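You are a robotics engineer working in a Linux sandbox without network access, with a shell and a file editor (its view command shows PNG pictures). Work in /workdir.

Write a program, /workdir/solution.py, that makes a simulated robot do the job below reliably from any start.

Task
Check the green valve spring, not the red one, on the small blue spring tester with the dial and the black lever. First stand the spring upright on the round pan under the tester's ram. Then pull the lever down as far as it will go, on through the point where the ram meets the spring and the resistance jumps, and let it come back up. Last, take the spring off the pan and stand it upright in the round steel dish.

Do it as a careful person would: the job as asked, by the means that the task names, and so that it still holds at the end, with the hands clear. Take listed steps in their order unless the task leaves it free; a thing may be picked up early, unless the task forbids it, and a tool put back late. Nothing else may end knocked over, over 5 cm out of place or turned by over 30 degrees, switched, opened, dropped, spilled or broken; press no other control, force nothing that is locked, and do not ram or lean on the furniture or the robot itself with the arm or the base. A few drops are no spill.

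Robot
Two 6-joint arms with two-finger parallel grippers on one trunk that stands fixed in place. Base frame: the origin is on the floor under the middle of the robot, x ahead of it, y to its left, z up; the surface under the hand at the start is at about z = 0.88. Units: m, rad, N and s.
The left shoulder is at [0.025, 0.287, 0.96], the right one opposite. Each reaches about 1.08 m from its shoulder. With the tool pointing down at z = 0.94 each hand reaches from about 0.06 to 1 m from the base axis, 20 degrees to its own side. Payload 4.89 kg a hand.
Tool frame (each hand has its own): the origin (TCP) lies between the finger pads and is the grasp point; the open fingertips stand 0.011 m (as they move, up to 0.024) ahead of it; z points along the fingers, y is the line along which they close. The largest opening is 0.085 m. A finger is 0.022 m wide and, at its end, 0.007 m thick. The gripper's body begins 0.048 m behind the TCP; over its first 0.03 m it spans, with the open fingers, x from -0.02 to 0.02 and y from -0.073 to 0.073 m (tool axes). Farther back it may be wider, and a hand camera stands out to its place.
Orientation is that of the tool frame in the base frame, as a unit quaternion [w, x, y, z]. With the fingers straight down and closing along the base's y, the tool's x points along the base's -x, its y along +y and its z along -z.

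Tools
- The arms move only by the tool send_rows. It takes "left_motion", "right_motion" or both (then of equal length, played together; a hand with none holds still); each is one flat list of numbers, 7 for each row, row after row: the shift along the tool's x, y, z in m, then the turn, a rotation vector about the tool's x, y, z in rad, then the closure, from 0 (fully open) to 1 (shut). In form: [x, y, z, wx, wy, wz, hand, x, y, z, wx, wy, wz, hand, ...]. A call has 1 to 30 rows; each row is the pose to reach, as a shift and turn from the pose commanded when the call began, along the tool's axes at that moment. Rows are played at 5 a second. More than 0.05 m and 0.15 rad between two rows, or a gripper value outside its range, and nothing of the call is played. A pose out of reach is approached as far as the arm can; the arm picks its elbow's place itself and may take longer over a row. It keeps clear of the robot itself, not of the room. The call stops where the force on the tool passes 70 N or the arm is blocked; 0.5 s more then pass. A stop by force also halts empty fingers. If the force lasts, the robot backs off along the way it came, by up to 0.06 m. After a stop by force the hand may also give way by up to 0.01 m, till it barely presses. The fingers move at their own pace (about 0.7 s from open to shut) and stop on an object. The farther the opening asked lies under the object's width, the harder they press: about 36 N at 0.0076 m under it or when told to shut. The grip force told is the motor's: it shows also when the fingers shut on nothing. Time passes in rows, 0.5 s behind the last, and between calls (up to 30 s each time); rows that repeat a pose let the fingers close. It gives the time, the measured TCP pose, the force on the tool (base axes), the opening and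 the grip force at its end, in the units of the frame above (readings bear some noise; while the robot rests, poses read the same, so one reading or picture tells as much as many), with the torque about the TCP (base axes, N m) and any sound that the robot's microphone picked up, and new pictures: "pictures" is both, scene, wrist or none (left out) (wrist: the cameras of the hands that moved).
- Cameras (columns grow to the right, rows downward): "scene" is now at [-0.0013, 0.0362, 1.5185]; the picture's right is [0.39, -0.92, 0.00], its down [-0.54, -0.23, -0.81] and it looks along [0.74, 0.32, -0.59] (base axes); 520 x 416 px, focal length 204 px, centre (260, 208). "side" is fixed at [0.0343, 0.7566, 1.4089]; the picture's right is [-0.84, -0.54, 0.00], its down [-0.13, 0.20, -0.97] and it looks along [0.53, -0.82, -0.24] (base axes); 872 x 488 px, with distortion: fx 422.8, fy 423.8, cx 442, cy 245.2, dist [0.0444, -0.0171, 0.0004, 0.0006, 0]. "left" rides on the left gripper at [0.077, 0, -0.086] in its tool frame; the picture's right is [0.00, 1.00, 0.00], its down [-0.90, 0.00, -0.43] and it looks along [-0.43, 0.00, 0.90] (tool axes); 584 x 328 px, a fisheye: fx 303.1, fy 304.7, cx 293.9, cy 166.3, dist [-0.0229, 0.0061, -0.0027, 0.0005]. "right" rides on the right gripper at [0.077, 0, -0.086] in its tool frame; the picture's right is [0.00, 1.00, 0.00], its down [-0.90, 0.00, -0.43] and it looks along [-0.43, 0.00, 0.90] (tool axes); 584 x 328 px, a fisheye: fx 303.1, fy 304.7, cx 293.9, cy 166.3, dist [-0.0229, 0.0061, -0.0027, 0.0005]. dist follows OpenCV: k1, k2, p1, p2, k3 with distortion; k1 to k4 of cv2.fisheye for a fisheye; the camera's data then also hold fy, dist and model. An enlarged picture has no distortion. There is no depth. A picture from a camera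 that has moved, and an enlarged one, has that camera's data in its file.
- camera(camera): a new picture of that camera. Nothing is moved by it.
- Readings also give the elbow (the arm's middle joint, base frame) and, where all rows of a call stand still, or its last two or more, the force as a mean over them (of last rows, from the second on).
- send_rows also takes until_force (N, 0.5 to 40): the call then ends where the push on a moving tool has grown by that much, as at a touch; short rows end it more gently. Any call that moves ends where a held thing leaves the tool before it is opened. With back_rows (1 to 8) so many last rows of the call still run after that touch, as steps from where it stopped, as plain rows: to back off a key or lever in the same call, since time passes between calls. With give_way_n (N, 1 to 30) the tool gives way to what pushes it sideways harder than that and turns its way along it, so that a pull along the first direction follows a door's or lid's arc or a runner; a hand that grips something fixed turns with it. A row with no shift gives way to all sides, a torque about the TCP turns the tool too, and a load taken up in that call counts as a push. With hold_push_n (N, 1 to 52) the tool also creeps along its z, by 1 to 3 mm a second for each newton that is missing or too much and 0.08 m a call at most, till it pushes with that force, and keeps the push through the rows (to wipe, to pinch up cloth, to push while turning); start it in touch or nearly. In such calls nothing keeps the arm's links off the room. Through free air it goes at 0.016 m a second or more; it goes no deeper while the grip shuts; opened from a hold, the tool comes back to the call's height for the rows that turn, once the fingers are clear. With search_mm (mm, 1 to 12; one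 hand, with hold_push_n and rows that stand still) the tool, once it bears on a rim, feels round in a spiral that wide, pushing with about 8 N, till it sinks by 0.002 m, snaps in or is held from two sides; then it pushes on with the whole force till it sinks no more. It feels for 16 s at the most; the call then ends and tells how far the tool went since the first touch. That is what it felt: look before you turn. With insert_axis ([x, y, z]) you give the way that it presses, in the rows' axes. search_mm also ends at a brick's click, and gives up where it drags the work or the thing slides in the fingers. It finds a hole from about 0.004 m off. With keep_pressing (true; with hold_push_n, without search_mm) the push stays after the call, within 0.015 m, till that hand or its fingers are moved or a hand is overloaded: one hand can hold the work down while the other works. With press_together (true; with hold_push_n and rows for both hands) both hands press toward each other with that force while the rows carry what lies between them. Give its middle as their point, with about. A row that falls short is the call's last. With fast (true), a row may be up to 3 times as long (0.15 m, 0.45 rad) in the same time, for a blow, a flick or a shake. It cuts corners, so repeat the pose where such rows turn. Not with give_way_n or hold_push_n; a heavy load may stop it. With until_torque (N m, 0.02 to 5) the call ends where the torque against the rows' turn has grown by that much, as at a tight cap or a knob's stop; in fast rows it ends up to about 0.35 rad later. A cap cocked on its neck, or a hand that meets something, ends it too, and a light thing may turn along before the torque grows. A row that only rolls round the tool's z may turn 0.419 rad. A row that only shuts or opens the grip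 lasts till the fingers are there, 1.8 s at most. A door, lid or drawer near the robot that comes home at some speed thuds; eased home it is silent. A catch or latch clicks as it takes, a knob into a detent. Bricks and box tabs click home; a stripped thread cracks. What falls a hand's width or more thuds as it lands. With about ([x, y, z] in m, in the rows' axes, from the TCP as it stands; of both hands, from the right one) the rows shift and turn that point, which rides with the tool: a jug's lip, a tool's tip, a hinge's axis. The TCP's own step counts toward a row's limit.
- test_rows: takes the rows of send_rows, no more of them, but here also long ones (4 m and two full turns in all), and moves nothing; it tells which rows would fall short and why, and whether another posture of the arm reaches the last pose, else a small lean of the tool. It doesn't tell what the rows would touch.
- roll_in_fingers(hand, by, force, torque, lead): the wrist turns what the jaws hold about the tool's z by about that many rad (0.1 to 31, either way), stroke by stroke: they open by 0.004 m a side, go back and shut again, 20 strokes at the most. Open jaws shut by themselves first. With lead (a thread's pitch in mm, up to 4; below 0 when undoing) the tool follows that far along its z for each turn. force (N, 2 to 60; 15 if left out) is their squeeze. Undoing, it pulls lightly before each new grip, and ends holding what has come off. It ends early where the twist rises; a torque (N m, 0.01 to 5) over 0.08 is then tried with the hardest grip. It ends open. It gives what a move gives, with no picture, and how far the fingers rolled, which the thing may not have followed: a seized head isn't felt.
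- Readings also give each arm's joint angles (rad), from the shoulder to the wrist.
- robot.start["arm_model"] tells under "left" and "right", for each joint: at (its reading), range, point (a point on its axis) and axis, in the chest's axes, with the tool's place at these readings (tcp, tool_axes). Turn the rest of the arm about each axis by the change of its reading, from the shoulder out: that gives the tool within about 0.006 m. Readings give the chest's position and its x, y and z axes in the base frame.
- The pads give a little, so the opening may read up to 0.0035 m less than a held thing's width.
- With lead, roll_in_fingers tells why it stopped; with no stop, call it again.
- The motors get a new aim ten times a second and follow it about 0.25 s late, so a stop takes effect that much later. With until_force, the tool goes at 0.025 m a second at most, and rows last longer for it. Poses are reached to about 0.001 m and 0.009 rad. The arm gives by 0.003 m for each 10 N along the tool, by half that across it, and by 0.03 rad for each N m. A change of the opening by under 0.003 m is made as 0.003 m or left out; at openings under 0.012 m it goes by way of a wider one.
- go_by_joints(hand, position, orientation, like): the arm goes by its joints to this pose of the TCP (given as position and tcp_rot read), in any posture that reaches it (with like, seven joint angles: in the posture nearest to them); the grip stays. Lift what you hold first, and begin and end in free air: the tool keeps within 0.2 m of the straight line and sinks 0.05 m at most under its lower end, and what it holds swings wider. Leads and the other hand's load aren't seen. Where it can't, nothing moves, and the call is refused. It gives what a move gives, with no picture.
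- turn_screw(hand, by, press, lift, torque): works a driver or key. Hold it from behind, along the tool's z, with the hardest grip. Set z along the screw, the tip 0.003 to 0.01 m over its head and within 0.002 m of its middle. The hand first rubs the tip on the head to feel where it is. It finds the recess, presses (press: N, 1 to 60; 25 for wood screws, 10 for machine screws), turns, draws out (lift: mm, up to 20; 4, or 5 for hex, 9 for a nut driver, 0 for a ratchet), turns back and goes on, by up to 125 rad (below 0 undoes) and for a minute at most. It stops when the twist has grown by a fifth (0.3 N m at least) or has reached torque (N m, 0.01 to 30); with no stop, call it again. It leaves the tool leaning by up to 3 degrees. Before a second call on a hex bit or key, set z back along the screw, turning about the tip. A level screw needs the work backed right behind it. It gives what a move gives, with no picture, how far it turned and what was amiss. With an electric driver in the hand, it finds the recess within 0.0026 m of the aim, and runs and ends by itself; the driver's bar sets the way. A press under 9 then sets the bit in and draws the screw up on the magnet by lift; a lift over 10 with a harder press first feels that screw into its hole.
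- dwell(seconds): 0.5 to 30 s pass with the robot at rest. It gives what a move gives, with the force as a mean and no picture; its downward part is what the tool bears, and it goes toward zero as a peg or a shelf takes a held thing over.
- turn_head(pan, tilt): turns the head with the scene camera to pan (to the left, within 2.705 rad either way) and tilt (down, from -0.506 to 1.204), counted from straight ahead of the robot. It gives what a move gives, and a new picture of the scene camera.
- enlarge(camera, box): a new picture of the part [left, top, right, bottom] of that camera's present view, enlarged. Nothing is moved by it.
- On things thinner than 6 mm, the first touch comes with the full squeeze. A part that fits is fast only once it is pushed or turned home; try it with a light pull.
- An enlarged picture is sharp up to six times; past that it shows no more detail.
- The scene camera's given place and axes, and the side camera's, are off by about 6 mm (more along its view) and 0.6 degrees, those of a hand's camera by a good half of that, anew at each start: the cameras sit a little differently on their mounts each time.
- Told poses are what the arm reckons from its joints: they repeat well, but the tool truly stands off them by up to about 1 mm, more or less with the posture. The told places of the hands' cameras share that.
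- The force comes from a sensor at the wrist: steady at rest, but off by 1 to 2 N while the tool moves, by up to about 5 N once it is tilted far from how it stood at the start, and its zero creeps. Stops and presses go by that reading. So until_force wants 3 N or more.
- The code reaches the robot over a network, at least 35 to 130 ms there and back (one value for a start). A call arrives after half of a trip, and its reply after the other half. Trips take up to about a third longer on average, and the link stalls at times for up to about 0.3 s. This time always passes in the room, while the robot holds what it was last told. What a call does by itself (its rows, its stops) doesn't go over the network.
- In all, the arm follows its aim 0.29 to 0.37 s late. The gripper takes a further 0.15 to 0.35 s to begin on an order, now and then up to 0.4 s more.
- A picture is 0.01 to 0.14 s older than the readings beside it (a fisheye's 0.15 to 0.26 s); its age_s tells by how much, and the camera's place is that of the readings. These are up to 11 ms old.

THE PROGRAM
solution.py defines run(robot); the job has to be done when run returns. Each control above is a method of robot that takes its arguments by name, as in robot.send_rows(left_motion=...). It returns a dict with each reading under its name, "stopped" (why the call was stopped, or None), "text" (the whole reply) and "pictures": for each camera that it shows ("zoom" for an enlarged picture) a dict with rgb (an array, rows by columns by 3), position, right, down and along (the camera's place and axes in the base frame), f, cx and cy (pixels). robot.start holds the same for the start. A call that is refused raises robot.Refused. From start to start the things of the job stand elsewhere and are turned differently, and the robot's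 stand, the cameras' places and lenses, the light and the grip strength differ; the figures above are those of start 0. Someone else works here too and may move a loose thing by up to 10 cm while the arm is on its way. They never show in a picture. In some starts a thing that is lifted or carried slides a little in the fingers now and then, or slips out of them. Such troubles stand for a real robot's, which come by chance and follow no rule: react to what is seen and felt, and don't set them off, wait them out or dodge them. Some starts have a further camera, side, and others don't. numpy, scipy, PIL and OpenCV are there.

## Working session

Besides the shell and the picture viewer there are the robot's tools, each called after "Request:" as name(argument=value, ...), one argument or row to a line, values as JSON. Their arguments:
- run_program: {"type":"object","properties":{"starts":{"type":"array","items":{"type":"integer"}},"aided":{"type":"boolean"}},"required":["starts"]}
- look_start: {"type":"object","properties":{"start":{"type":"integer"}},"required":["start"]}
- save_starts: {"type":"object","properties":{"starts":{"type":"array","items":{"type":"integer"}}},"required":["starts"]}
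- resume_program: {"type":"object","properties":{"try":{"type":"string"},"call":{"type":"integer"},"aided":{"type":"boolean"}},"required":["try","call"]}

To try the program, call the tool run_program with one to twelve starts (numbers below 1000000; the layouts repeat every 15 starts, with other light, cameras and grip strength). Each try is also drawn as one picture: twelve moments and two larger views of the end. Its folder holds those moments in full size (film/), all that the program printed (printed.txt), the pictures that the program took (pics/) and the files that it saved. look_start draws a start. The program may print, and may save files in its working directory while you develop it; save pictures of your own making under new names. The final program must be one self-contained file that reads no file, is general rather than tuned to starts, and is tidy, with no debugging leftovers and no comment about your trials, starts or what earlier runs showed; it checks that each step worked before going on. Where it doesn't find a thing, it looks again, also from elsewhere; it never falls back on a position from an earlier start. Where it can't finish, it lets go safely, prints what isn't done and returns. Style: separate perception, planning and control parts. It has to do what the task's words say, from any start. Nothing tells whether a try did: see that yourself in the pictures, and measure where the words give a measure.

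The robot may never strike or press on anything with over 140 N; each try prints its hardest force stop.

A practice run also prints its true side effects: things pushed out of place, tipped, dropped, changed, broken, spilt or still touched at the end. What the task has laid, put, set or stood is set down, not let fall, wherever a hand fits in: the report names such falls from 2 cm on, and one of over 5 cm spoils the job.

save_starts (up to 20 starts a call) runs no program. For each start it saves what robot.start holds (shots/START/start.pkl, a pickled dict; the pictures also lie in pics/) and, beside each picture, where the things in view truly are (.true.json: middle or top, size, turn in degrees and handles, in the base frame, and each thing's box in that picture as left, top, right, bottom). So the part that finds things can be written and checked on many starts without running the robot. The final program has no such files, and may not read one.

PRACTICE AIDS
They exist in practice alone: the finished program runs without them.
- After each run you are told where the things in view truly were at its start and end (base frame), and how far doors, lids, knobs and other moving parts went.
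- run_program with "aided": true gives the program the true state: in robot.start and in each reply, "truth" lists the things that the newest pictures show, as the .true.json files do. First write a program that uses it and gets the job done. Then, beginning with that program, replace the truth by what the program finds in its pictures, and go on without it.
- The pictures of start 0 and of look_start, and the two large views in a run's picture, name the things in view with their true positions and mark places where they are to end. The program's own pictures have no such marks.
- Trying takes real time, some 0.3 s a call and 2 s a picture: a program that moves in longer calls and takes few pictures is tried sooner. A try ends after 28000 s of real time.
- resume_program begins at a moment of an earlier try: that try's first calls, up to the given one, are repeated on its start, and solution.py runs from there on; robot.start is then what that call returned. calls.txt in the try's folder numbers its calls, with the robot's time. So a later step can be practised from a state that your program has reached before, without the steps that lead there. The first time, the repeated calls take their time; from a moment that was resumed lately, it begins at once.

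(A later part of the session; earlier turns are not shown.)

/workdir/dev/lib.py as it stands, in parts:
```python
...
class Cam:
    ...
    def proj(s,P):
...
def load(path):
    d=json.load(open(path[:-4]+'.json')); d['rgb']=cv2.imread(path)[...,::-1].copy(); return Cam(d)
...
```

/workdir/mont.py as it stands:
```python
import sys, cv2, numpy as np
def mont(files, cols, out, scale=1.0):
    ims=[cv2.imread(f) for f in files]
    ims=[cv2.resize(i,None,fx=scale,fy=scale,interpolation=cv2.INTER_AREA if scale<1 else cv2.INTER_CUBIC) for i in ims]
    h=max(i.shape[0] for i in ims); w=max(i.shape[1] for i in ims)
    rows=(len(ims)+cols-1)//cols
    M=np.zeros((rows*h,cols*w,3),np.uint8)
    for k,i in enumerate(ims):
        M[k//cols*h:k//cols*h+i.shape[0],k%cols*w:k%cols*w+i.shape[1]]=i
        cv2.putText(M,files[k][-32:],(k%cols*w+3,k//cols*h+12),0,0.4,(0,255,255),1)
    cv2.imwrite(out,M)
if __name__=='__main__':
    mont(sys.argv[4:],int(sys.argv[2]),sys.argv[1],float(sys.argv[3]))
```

Request:
run_program(
  starts=[13],
  aided=true,
)

```text
start 13: the program ran to its end; ended at 98 s after 73 calls; force stops 0; side effects: none; picture: runs/008_start13/film.png
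truly, at the start (base frame, m): valve spring middle [0.535, -0.256, 0.897], turned -72.0 degrees; spring tester pan top [0.755, -0.05, 0.965], turned -90.0 degrees; spring tester lever middle [0.696, -0.096, 1.235], turned to -0.0 degrees (shut 0.0, open 75.0); parts dish top [0.557, 0.171, 0.894], turned 66.0 degrees
truly, at the end (base frame, m): valve spring middle [0.549, -0.326, 0.897], turned -137.0 degrees; spring tester pan top [0.755, -0.05, 0.965], turned -90.0 degrees; spring tester lever middle [0.696, -0.096, 1.235], turned to -0.0 degrees (shut 0.0, open 75.0); parts dish top [0.557, 0.171, 0.894], turned 66.0 degrees; spring tester ram middle [0.755, -0.05, 1.09], slid to 0.0 (shut 0.0, open 0.04); pop tester pipe union middle [0.767, 0.711, 1.183], slid to 0.0 (shut 0.0, open 0.102); lapping paste tin middle [0.982, -0.093, 1.505], turned -71.0 degrees; lapping paste tin middle [0.981, 0.013, 1.505], turned -111.0 degrees; diesel injector middle [0.59, 0.54, 0.891], turned -90.0 degrees; pop tester pump lever middle [0.604, 0.84, 1.063], turned to -0.0 degrees (shut 0.0, open 32.0); sooty spark plug middle [0.591, 0.39, 0.888], turned -90.0 degrees
truly, parts that move: spring tester lever turns from 0 (shut) to 75 (open) degrees: -0 at the start, -0 to 75 on the way, -0 at the end; pop tester pipe union slides from 0 (shut) to 102 (open) mm: 0 at the start, 0 to 0 on the way, 0 at the end; pop tester pump lever turns from 0 (shut) to 32 (open) degrees: -0 at the start, -0 to -0 on the way, -0 at the end; first spring retainer slides from 0 (shut) to 16 (open) mm: -0 at the start, -0 to 12.4 on the way, -0 at the end; spring tester ram slides from 0 (shut) to 40 (open) mm: 0 at the start, 0 to 40 on the way, 0 at the end; second spring retainer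 slides from 0 (shut) to 16 (open) mm: -0 at the start, -0 to -0 on the way, -0 at the end; bearing heater switch turns from 0 (shut) to 90 (open) degrees: 0 at the start, 0 to 0 on the way, 0 at the end; bearing heater lid turns from 0 (shut) to 100 (open) degrees: -0 at the start, -0 to -0 on the way, -0 at the end
9, -0.387, 0.897], 0)]
80 meas 69.7 r 0.1671 Ft -7.8 Fr 1.3 Fy 2.7 T [ 0.19  0.24 -0.2 ] 0.026 [70.6] None
72 meas 62.4 r 0.1675 Ft -3.4 Fr -2.3 Fy 4.3 T [ 0.17  0.44 -0.51] 0.026 [63.2] None
64 meas 55.0 r 0.1677 Ft -2.0 Fr -7.0 Fy 7.1 T [ 0.02  0.5  -0.81] 0.026 [55.6] None
56 meas 47.5 r 0.1674 Ft -1.1 Fr -10.6 Fy 10.0 T [-0.07  0.36 -0.73] 0.026 [48.1] None
48 meas 39.9 r 0.1676 Ft -2.6 Fr -13.0 Fy 10.3 T [-0.11  0.34 -0.68] 0.026 [40.4] None
40 meas 32.7 r 0.1679 Ft -5.0 Fr -15.6 Fy 10.7 T [-0.3   0.14 -0.55] 0.026 [33.3] None
32 meas 25.2 r 0.1681 Ft -4.3 Fr -15.5 Fy 10.0 T [-0.13  0.05 -0.3 ] 0.026 [25.9] None
24 meas 17.6 r 0.1681 Ft -3.5 Fr -17.3 Fy 9.9 T [-0.12  0.09 -0.35] 0.026 [18.5] None
16 meas 10.1 r 0.1685 Ft -3.8 Fr -15.7 Fy 8.6 T [-0.31 -0.09 -0.1 ] 0.026 [11.0] None
8 meas 2.6 r 0.1691 Ft -3.3 Fr -14.9 Fy 8.3 T [-0.16 -0.19  0.02] 0.026 [3.5] None
0 meas -2.0 r 0.1701 Ft 30.1 Fr -11.9 Fy 3.9 T [-0.11  0.28 -0.05] 0.026 [-0.0] None
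end [([0.549, -0.326, 0.897], 0)]
------------------------------------------------------------------------------------------------------------------------------------------------------------------------------------------------------------------------------------------------------------------------------------------------------------------------------------------------------------------------------------------------------------------------------------------------------------------------------------------------------------------------------------------------------------------------------------------------------------------------------------------------------------------------------------------------------------------------------------------------------------------------------------------------------------------------------------------------------------------------------------------------------------------------------------------------------------------------------------------------------------------------------------------------------------------------------------------------------------------------------------------------------------------------------------------------------------------------------------------------------------------------------------------------------------------------------------------------------------------------------------------------------------------------------------------------------------------------------------------------------------------------------------------------------------
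```

```bash
cd /workdir; d=$(ls -d runs/* | tail -1); cut -c1-170 $d/printed.txt | head -52; python3 mont.py v/a.png 4 0.55 $(ls $d/pics/*_zoom.png | sed -n '1,6p;9,10p')
```

```text
posture t 7.6 pos [ 0.4804 -0.1499  1.2004] q [ 0.518 -0.086  1.637 -0.513 -2.033  0.241] F [-1.   3.3  3. ] T [-0.1   0.2  -0.43] w 0.0852 0.0 None
hover [([0.535, -0.256, 0.897], 0), ([0.59, -0.387, 0.897], 0)]
pre [([0.535, -0.256, 0.897], 0), ([0.59, -0.387, 0.897], 0)]
at t 18.6 pos [ 0.5312 -0.2551  0.9113] q [ 0.302  0.197  2.15   0.265 -2.075  0.258] F [-0.9  3.3  2.8] T [-0.05  0.18 -0.36] w 0.068 0.0 None
at [([0.535, -0.256, 0.897], 0), ([0.59, -0.387, 0.897], 0)]
shut t 20.2 pos [ 0.5322 -0.2549  0.9114] q [ 0.304  0.199  2.152  0.278 -2.077  0.264] F [-0.8  3.   2.9] T [-0.01  0.18 -0.35] w 0.0355 37.3 None
shut [([0.535, -0.256, 0.897], 0), ([0.59, -0.387, 0.897], 0)]
up t 21.7 pos [ 0.5309 -0.2551  1.0122] q [ 0.304  0.035  2.023 -0.016 -2.077  0.264] F [-1.   3.   1.6] T [-0.02  0.14 -0.34] w 0.0355 36.4 None
up [([0.534, -0.256, 0.998], 0), ([0.59, -0.387, 0.897], 0)]
STOP stopped in row 4 (right hand): the held thing left the tool; the commanded pose is now the measured one
before pan [([0.468, -0.243, 0.897], 0), ([0.59, -0.387, 0.897], 0)]
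over t 32.1 pos [ 0.7515 -0.0497  1.0037] q [ 0.41   0.607  1.255 -0.166 -1.862  0.14 ] F [-0.8  3.3  3.5] T [-0.13  0.24 -0.43] w 0.0 28.2 None
over [([0.468, -0.243, 0.897], 0), ([0.59, -0.387, 0.897], 0)]
down t 35.0 pos [ 0.7514 -0.0506  0.9858] q [ 0.408  0.621  1.283 -0.127 -1.862  0.14 ] F [-0.9  3.5  3.5] T [-0.15  0.26 -0.42] w 0.0 28.0 None
down [([0.468, -0.243, 0.897], 0), ([0.59, -0.387, 0.897], 0)]
open t 36.6 pos [ 0.7515 -0.0506  0.9862] q [ 0.407  0.618  1.286 -0.12  -1.857  0.145] F [-0.7  3.6  3.7] T [-0.15  0.29 -0.44] w 0.0636 0.0 None
left on pan [([0.468, -0.243, 0.897], 0), ([0.59, -0.387, 0.897], 0)]
back [([0.468, -0.243, 0.897], 0), ([0.59, -0.387, 0.897], 0)]
posture t 45.6 pos [ 0.4804 -0.1003  1.3002] q [ 0.438 -0.002  1.232  1.436  1.665  0.429] F [0.3 0.6 0.5] T [-0.07  0.04 -0.05] w 0.0852 0.0 None
lever far [([0.468, -0.243, 0.897], 0)]
 t 47.2 pos [ 0.6047 -0.0959  1.3152] q [0.354 0.279 0.869 1.363 1.651 0.346] F [0.1 1.  0.9] T [-0.11  0.01 -0.04] w 0.0852 0.0 None
lever pre [([0.468, -0.243, 0.897], 0)]
at lever t 51.6 pos [ 0.6755 -0.0958  1.2651] q [0.316 0.398 0.841 1.459 1.644 0.309] F [-0.2  0.8  1. ] T [-0.12 -0.03 -0.04] w 0.0852 0.1 None
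lever at [([0.468, -0.243, 0.897], 0)]
shut t 53.4 pos [ 0.6755 -0.0958  1.2651] q [0.314 0.405 0.829 1.445 1.639 0.307] F [0.4 1.3 1.8] T [-0.1   0.02 -0.19] w 0.0269 36.6 None
8 meas 7.5 r 0.1651 Ft -2.5 Fr -0.5 Fy 0.5 T [-0.13 -0.21 -0.1 ] 0.0269 [7.8] None
16 meas 15.1 r 0.1651 Ft -4.5 Fr -0.8 Fy 1.0 T [ 0.03 -0.35 -0.07] 0.0269 [15.5] None
24 meas 23.4 r 0.1651 Ft -5.2 Fr 0.6 Fy 3.3 T [-0.15 -0.43 -0.21] 0.0269 [23.7] None
32 meas 31.2 r 0.1656 Ft -5.1 Fr 0.7 Fy 1.8 T [-0.05 -0.23 -0.24] 0.0264 [31.6] None
40 meas 39.2 r 0.1658 Ft -5.4 Fr 0.4 Fy 4.1 T [-0.22 -0.26 -0.34] 0.0264 [39.7] None
48 meas 47.2 r 0.1660 Ft -6.3 Fr 1.6 Fy 2.9 T [-0.16 -0.22 -0.34] 0.026 [47.6] None
52 meas 51.2 r 0.1663 Ft -5.7 Fr 4.1 Fy 4.1 T [-0.15 -0.04 -0.4 ] 0.026 [51.5] None
54 meas 53.2 r 0.1661 Ft -5.7 Fr 2.0 Fy 4.9 T [-0.12 -0.04 -0.42] 0.026 [53.6] None
56 meas 55.1 r 0.1664 Ft -6.9 Fr 5.7 Fy 1.4 T [ 0.   -0.03 -0.41] 0.026 [55.5] None
58 meas 57.2 r 0.1664 Ft -7.0 Fr 4.4 Fy 1.9 T [ 0.05 -0.01 -0.49] 0.026 [57.6] None
60 meas 59.4 r 0.1666 Ft -6.9 Fr 3.3 Fy 2.4 T [-0.01 -0.05 -0.5 ] 0.026 [59.8] None
62 meas 61.2 r 0.1664 Ft -6.8 Fr 5.9 Fy 2.3 T [ 0.05  0.   -0.34] 0.026 [61.6] None
64 meas 63.4 r 0.1664 Ft -6.0 Fr 4.9 Fy 0.7 T [-0.02  0.07 -0.27] 0.026 [63.7] None
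66 meas 65.4 r 0.1664 Ft -7.2 Fr 5.0 Fy 1.8 T [ 0.04  0.13 -0.35] 0.026 [65.7] None
68 meas 67.4 r 0.1667 Ft -7.4 Fr 4.8 Fy 1.2 T [0.02 0.21 0.1 ] 0.026 [67.7] None
70 meas 69.5 r 0.1667 Ft -7.2 Fr 5.2 Fy 2.4 T [ 0.08  0.17 -0.62] 0.026 [69.8] None
72 meas 71.4 r 0.1668 Ft -7.4 Fr 4.7 Fy 3.6 T [ 0.18  0.24 -0.51] 0.026 [71.7] None
74 meas 73.3 r 0.1668 Ft -7.7 Fr 6.7 Fy 4.1 T [-0.06  0.23 -0.9 ] 0.026 [73.7] None
76 meas 74.6 r 0.1668 Ft -8.8 Fr 7.1 Fy 3.6 T [ 0.03 -0.08 -0.7 ] 0.026 [75.0] None
78 meas 74.6 r 0.1667 Ft -26.4 Fr 2.4 Fy 3.3 T [ 0.1   1.94 -1.  ] 0.026 [75.0] None
80 meas 74.4 r 0.1667 Ft -42.6 Fr -4.1 Fy 5.2 T [ 0.07  2.98 -0.54] 0.026 [75.0] None
82 meas 73.9 r 0.1668 Ft -6.0 Fr 6.1 Fy 1.1 T [0.13 0.89 0.07] 0.026 [74.8] stopped in row 2 (right hand): the arm was blocked (forearm on something outside); the command
84 meas 74.1 r 0.1669 Ft -6.4 Fr 1.8 Fy 5.5 T [ 0.26  0.42 -1.64] 0.026 [75.0] stopped in row 2 (right hand): the arm was blocked (forearm on something outside); the comm
86 meas 74.0 r 0.1671 Ft -22.3 Fr -2.0 Fy 0.2 T [0.12 1.99 0.35] 0.026 [75.0] None
88 meas 73.7 r 0.1671 Ft -37.7 Fr -6.4 Fy 5.0 T [ 0.36  2.09 -0.55] 0.026 [75.0] None
bottom [([0.549, -0.326, 0.897], 0), ([0.59, -0.387, 0.897], 0)]
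80 meas 69.7 r 0.1671 Ft -7.8 Fr 1.3 Fy 2.7 T [ 0.19  0.24 -0.2 ] 0.026 [70.6] None
```

View /workdir/v/a.png

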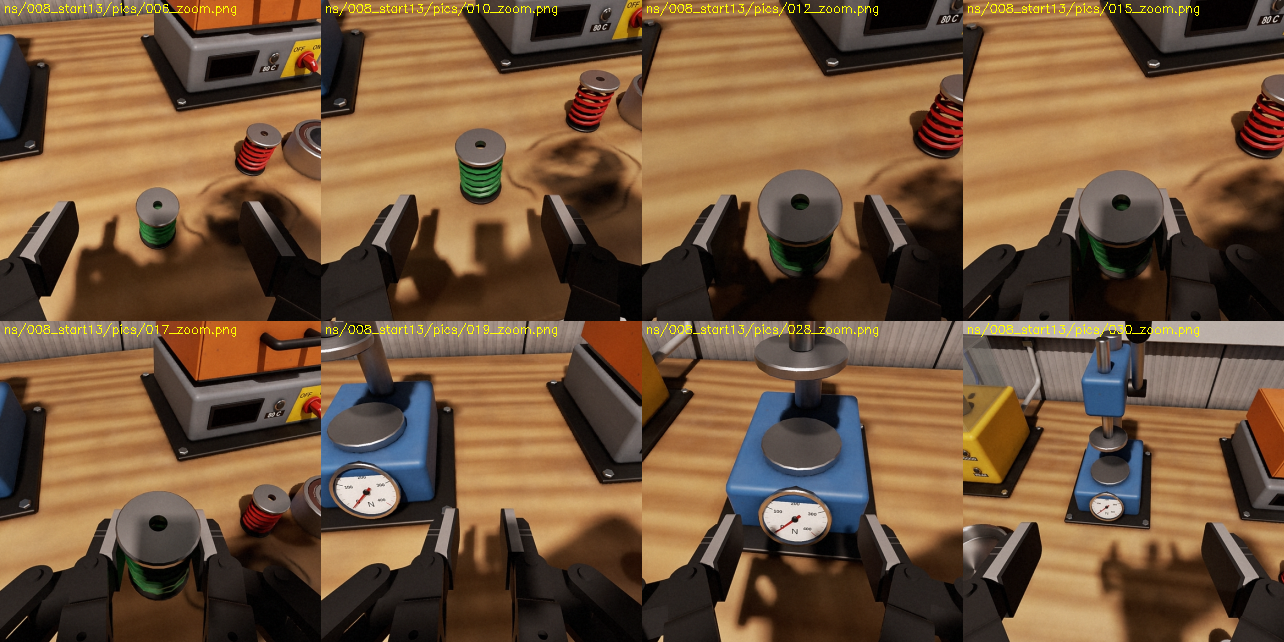

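```bash
cd /workdir
cat > dev/c1.py <<'E'
from lib import *
import glob
def classes(rgb):
    x=np.log(cv2.GaussianBlur(rgb.astype(np.float32),(0,0),0.8)+6); r,g,b=x[...,0],x[...,1],x[...,2]
    ramp=lambda v,a,b: np.clip((v-a)/(b-a),0,1)
    blue=ramp(b-r,.25,.55); green=ramp(np.minimum(g-r,g-b+.1),.08,.3); red=ramp(r-g,.75,1.0)*ramp(g-b,.5,.3)
    wood=ramp(r-b,.3,.5)*ramp(g-b,.12,.22)*ramp(r-g,.03,.1)
    return blue,green,red,wood
fs=['../shots/2/pics/000_scene.png','../shots/7/pics/000_scene.png','../shots/9/pics/000_scene.png','../shots/13/pics/000_right.png','../shots/9/pics/000_right.png','../shots/12/pics/000_left.png']
ims=[]
for f in fs:
    im=cv2.imread(f)
    if 'scene' in f: im=cv2.resize(im[130:130+210,70:70+374],(584,328))
    B,G,R,W=classes(im[...,::-1])
    o=np.dstack([B*255+W*120,G*255+W*120,R*255+W*120]).clip(0,255).astype('uint8')
    ims.append(np.vstack([im,o]))
cv2.imwrite('../v/a.png',cv2.resize(np.vstack([np.hstack(ims[:3]),np.hstack(ims[3:])]),None,fx=0.85,fy=0.85,interpolation=cv2.INTER_AREA))
E
cd dev; python3 c1.py
```

```text
(no output)
```

View /workdir/v/a.png

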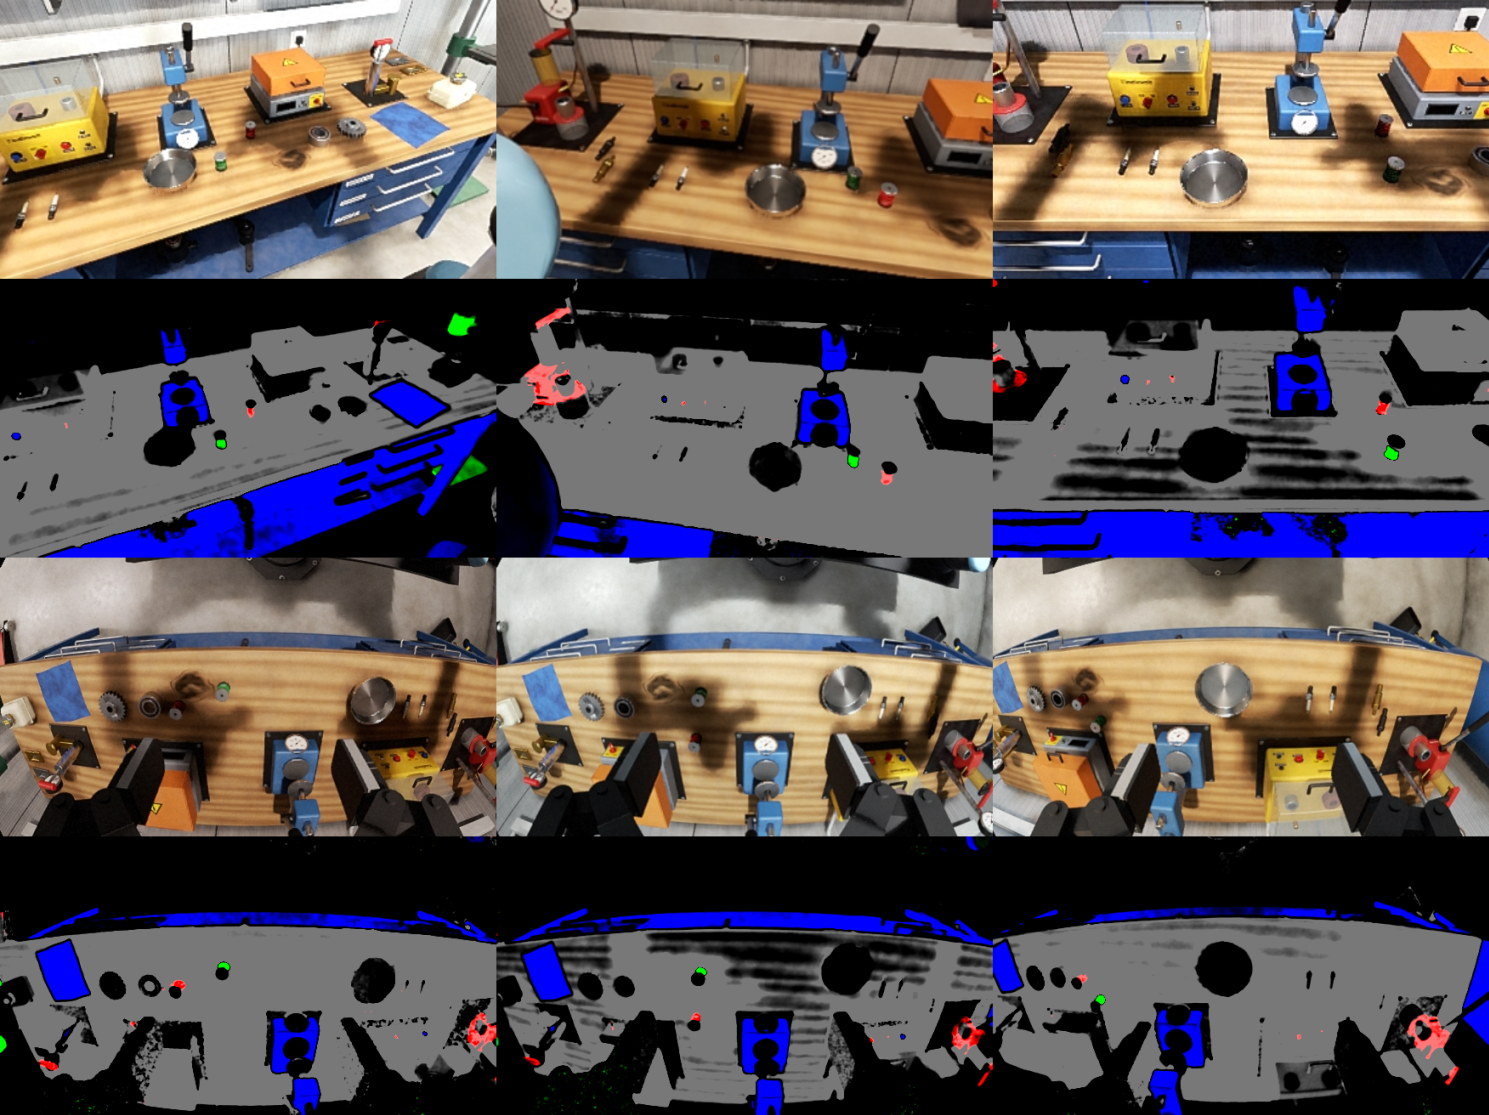

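```bash
cd /workdir; cat > dev/c2.py <<'E'
from lib import *
from scipy.ndimage import map_coordinates
def tester(s):
    for c in ('scene','right'):
        for t in json.load(open(f'../shots/{s}/pics/000_{c}.true.json'))['things']:
            if t['name']=='spring tester pan': return np.array(t['top'])*[1,1,0]+[0,0,.88],np.radians(t['yaw']+90)
ims=[]
for s,cn in [(2,'scene'),(7,'scene'),(9,'scene'),(13,'right'),(9,'right'),(12,'left')]:
    c=load(f'../shots/{s}/pics/000_{cn}.png'); O,yaw=tester(s)
    x=np.log(cv2.GaussianBlur(c.rgb.astype(np.float32),(0,0),0.8)+4); r,g,b=x[...,0],x[...,1],x[...,2]
    u,v=np.meshgrid(np.arange(-.3,-.1,.004),np.arange(-.5,.5,.004)); P=O+np.stack([u,v,0*u],-1)
    uv=c.proj(P).reshape(-1,2); ok=(uv>0).all(1)&(uv<np.array(c.rgb.shape[1::-1])-1).all(1); iu=uv[ok].round().astype(int); S=x[iu[:,1],iu[:,0]]
    L=(S[:,0]+S[:,1])/2; out=[]
    for lo in np.arange(2.4,5.6,0.4):
        m=(L>lo)&(L<lo+.4)
        if m.sum()>20: out.append('%.1f:(%.2f %.2f)'%(lo+.2,np.median(S[m,0]-S[m,1]),np.median(S[m,1]-S[m,2])))
    print(s,cn,' '.join(out))
    def at(p):
        q=c.proj(O+p).round().astype(int)
        try: z=x[q[1],q[0]]; return '%.1f:(%.2f %.2f)'%((z[0]+z[1])/2,z[0]-z[1],z[1]-z[2])
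        except: return '-'
    print('     plate',at([0,-.078,.006]),at([0,.078,.006]),'orange',at([0.03,-.33,.16]),'yellow',at([-.01,.3,.1]),'pan',at([-.01,0,.08]))
E
cd dev; python3 c2.py
```

```text
2 scene 3.8:(0.42 0.58) 4.2:(0.40 0.59) 4.6:(0.37 0.50) 5.0:(0.33 0.48) 5.4:(0.19 0.42)
     plate 4.4:(0.24 0.34) 4.0:(-0.26 -0.22) orange 5.4:(0.32 0.69) yellow 5.4:(0.10 0.73) pan 4.7:(0.02 0.01)
7 scene 3.0:(0.66 0.70) 3.4:(0.56 0.85) 3.8:(0.37 0.38) 4.2:(0.45 0.59) 4.6:(0.42 0.55) 5.0:(0.31 0.52) 5.4:(0.22 0.46)
     plate 3.8:(0.38 0.55) 3.3:(0.08 -0.09) orange 5.2:(0.48 0.75) yellow 4.4:(0.45 1.00) pan 4.4:(0.09 0.07)
9 scene 2.6:(0.02 0.56) 3.0:(-0.36 0.66) 3.4:(0.14 0.51) 3.8:(0.38 0.50) 4.2:(0.36 0.47) 4.6:(0.32 0.41) 5.0:(0.27 0.38) 5.4:(0.14 0.28)
     plate 4.6:(-0.54 -0.42) 3.9:(0.15 0.30) orange 5.4:(0.23 0.57) yellow 4.7:(0.40 1.19) pan 4.8:(0.00 -0.04)
13 right 2.6:(0.93 0.43) 3.0:(0.78 0.63) 3.4:(0.59 0.69) 3.8:(0.50 0.65) 4.2:(0.33 0.36) 4.6:(0.41 0.49) 5.0:(0.26 0.43) 5.4:(0.20 0.38)
     plate 3.3:(0.27 0.14) 4.7:(-0.26 -0.24) orange 5.1:(0.50 0.72) yellow 4.6:(0.45 1.56) pan 4.5:(0.11 0.05)
9 right 2.6:(0.15 0.03) 3.4:(0.40 0.64) 3.8:(0.37 0.59) 4.2:(0.34 0.49) 4.6:(0.28 0.41) 5.0:(0.22 0.38) 5.4:(0.11 0.27)
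     plate 3.6:(-0.03 -0.02) 4.0:(0.09 0.07) orange 5.3:(0.26 0.54) yellow 5.1:(-0.01 0.00) pan 4.7:(-0.01 -0.00)
12 left 3.0:(1.42 0.28) 3.4:(0.56 0.48) 3.8:(0.39 0.48) 4.2:(0.38 0.55) 4.6:(0.36 0.50) 5.0:(0.26 0.48) 5.4:(0.17 0.40)
     plate 4.9:(-0.28 -0.18) 3.7:(0.10 0.16) orange 5.2:(0.43 0.73) yellow 5.0:(0.19 0.84) pan 4.9:(0.02 0.03)
```

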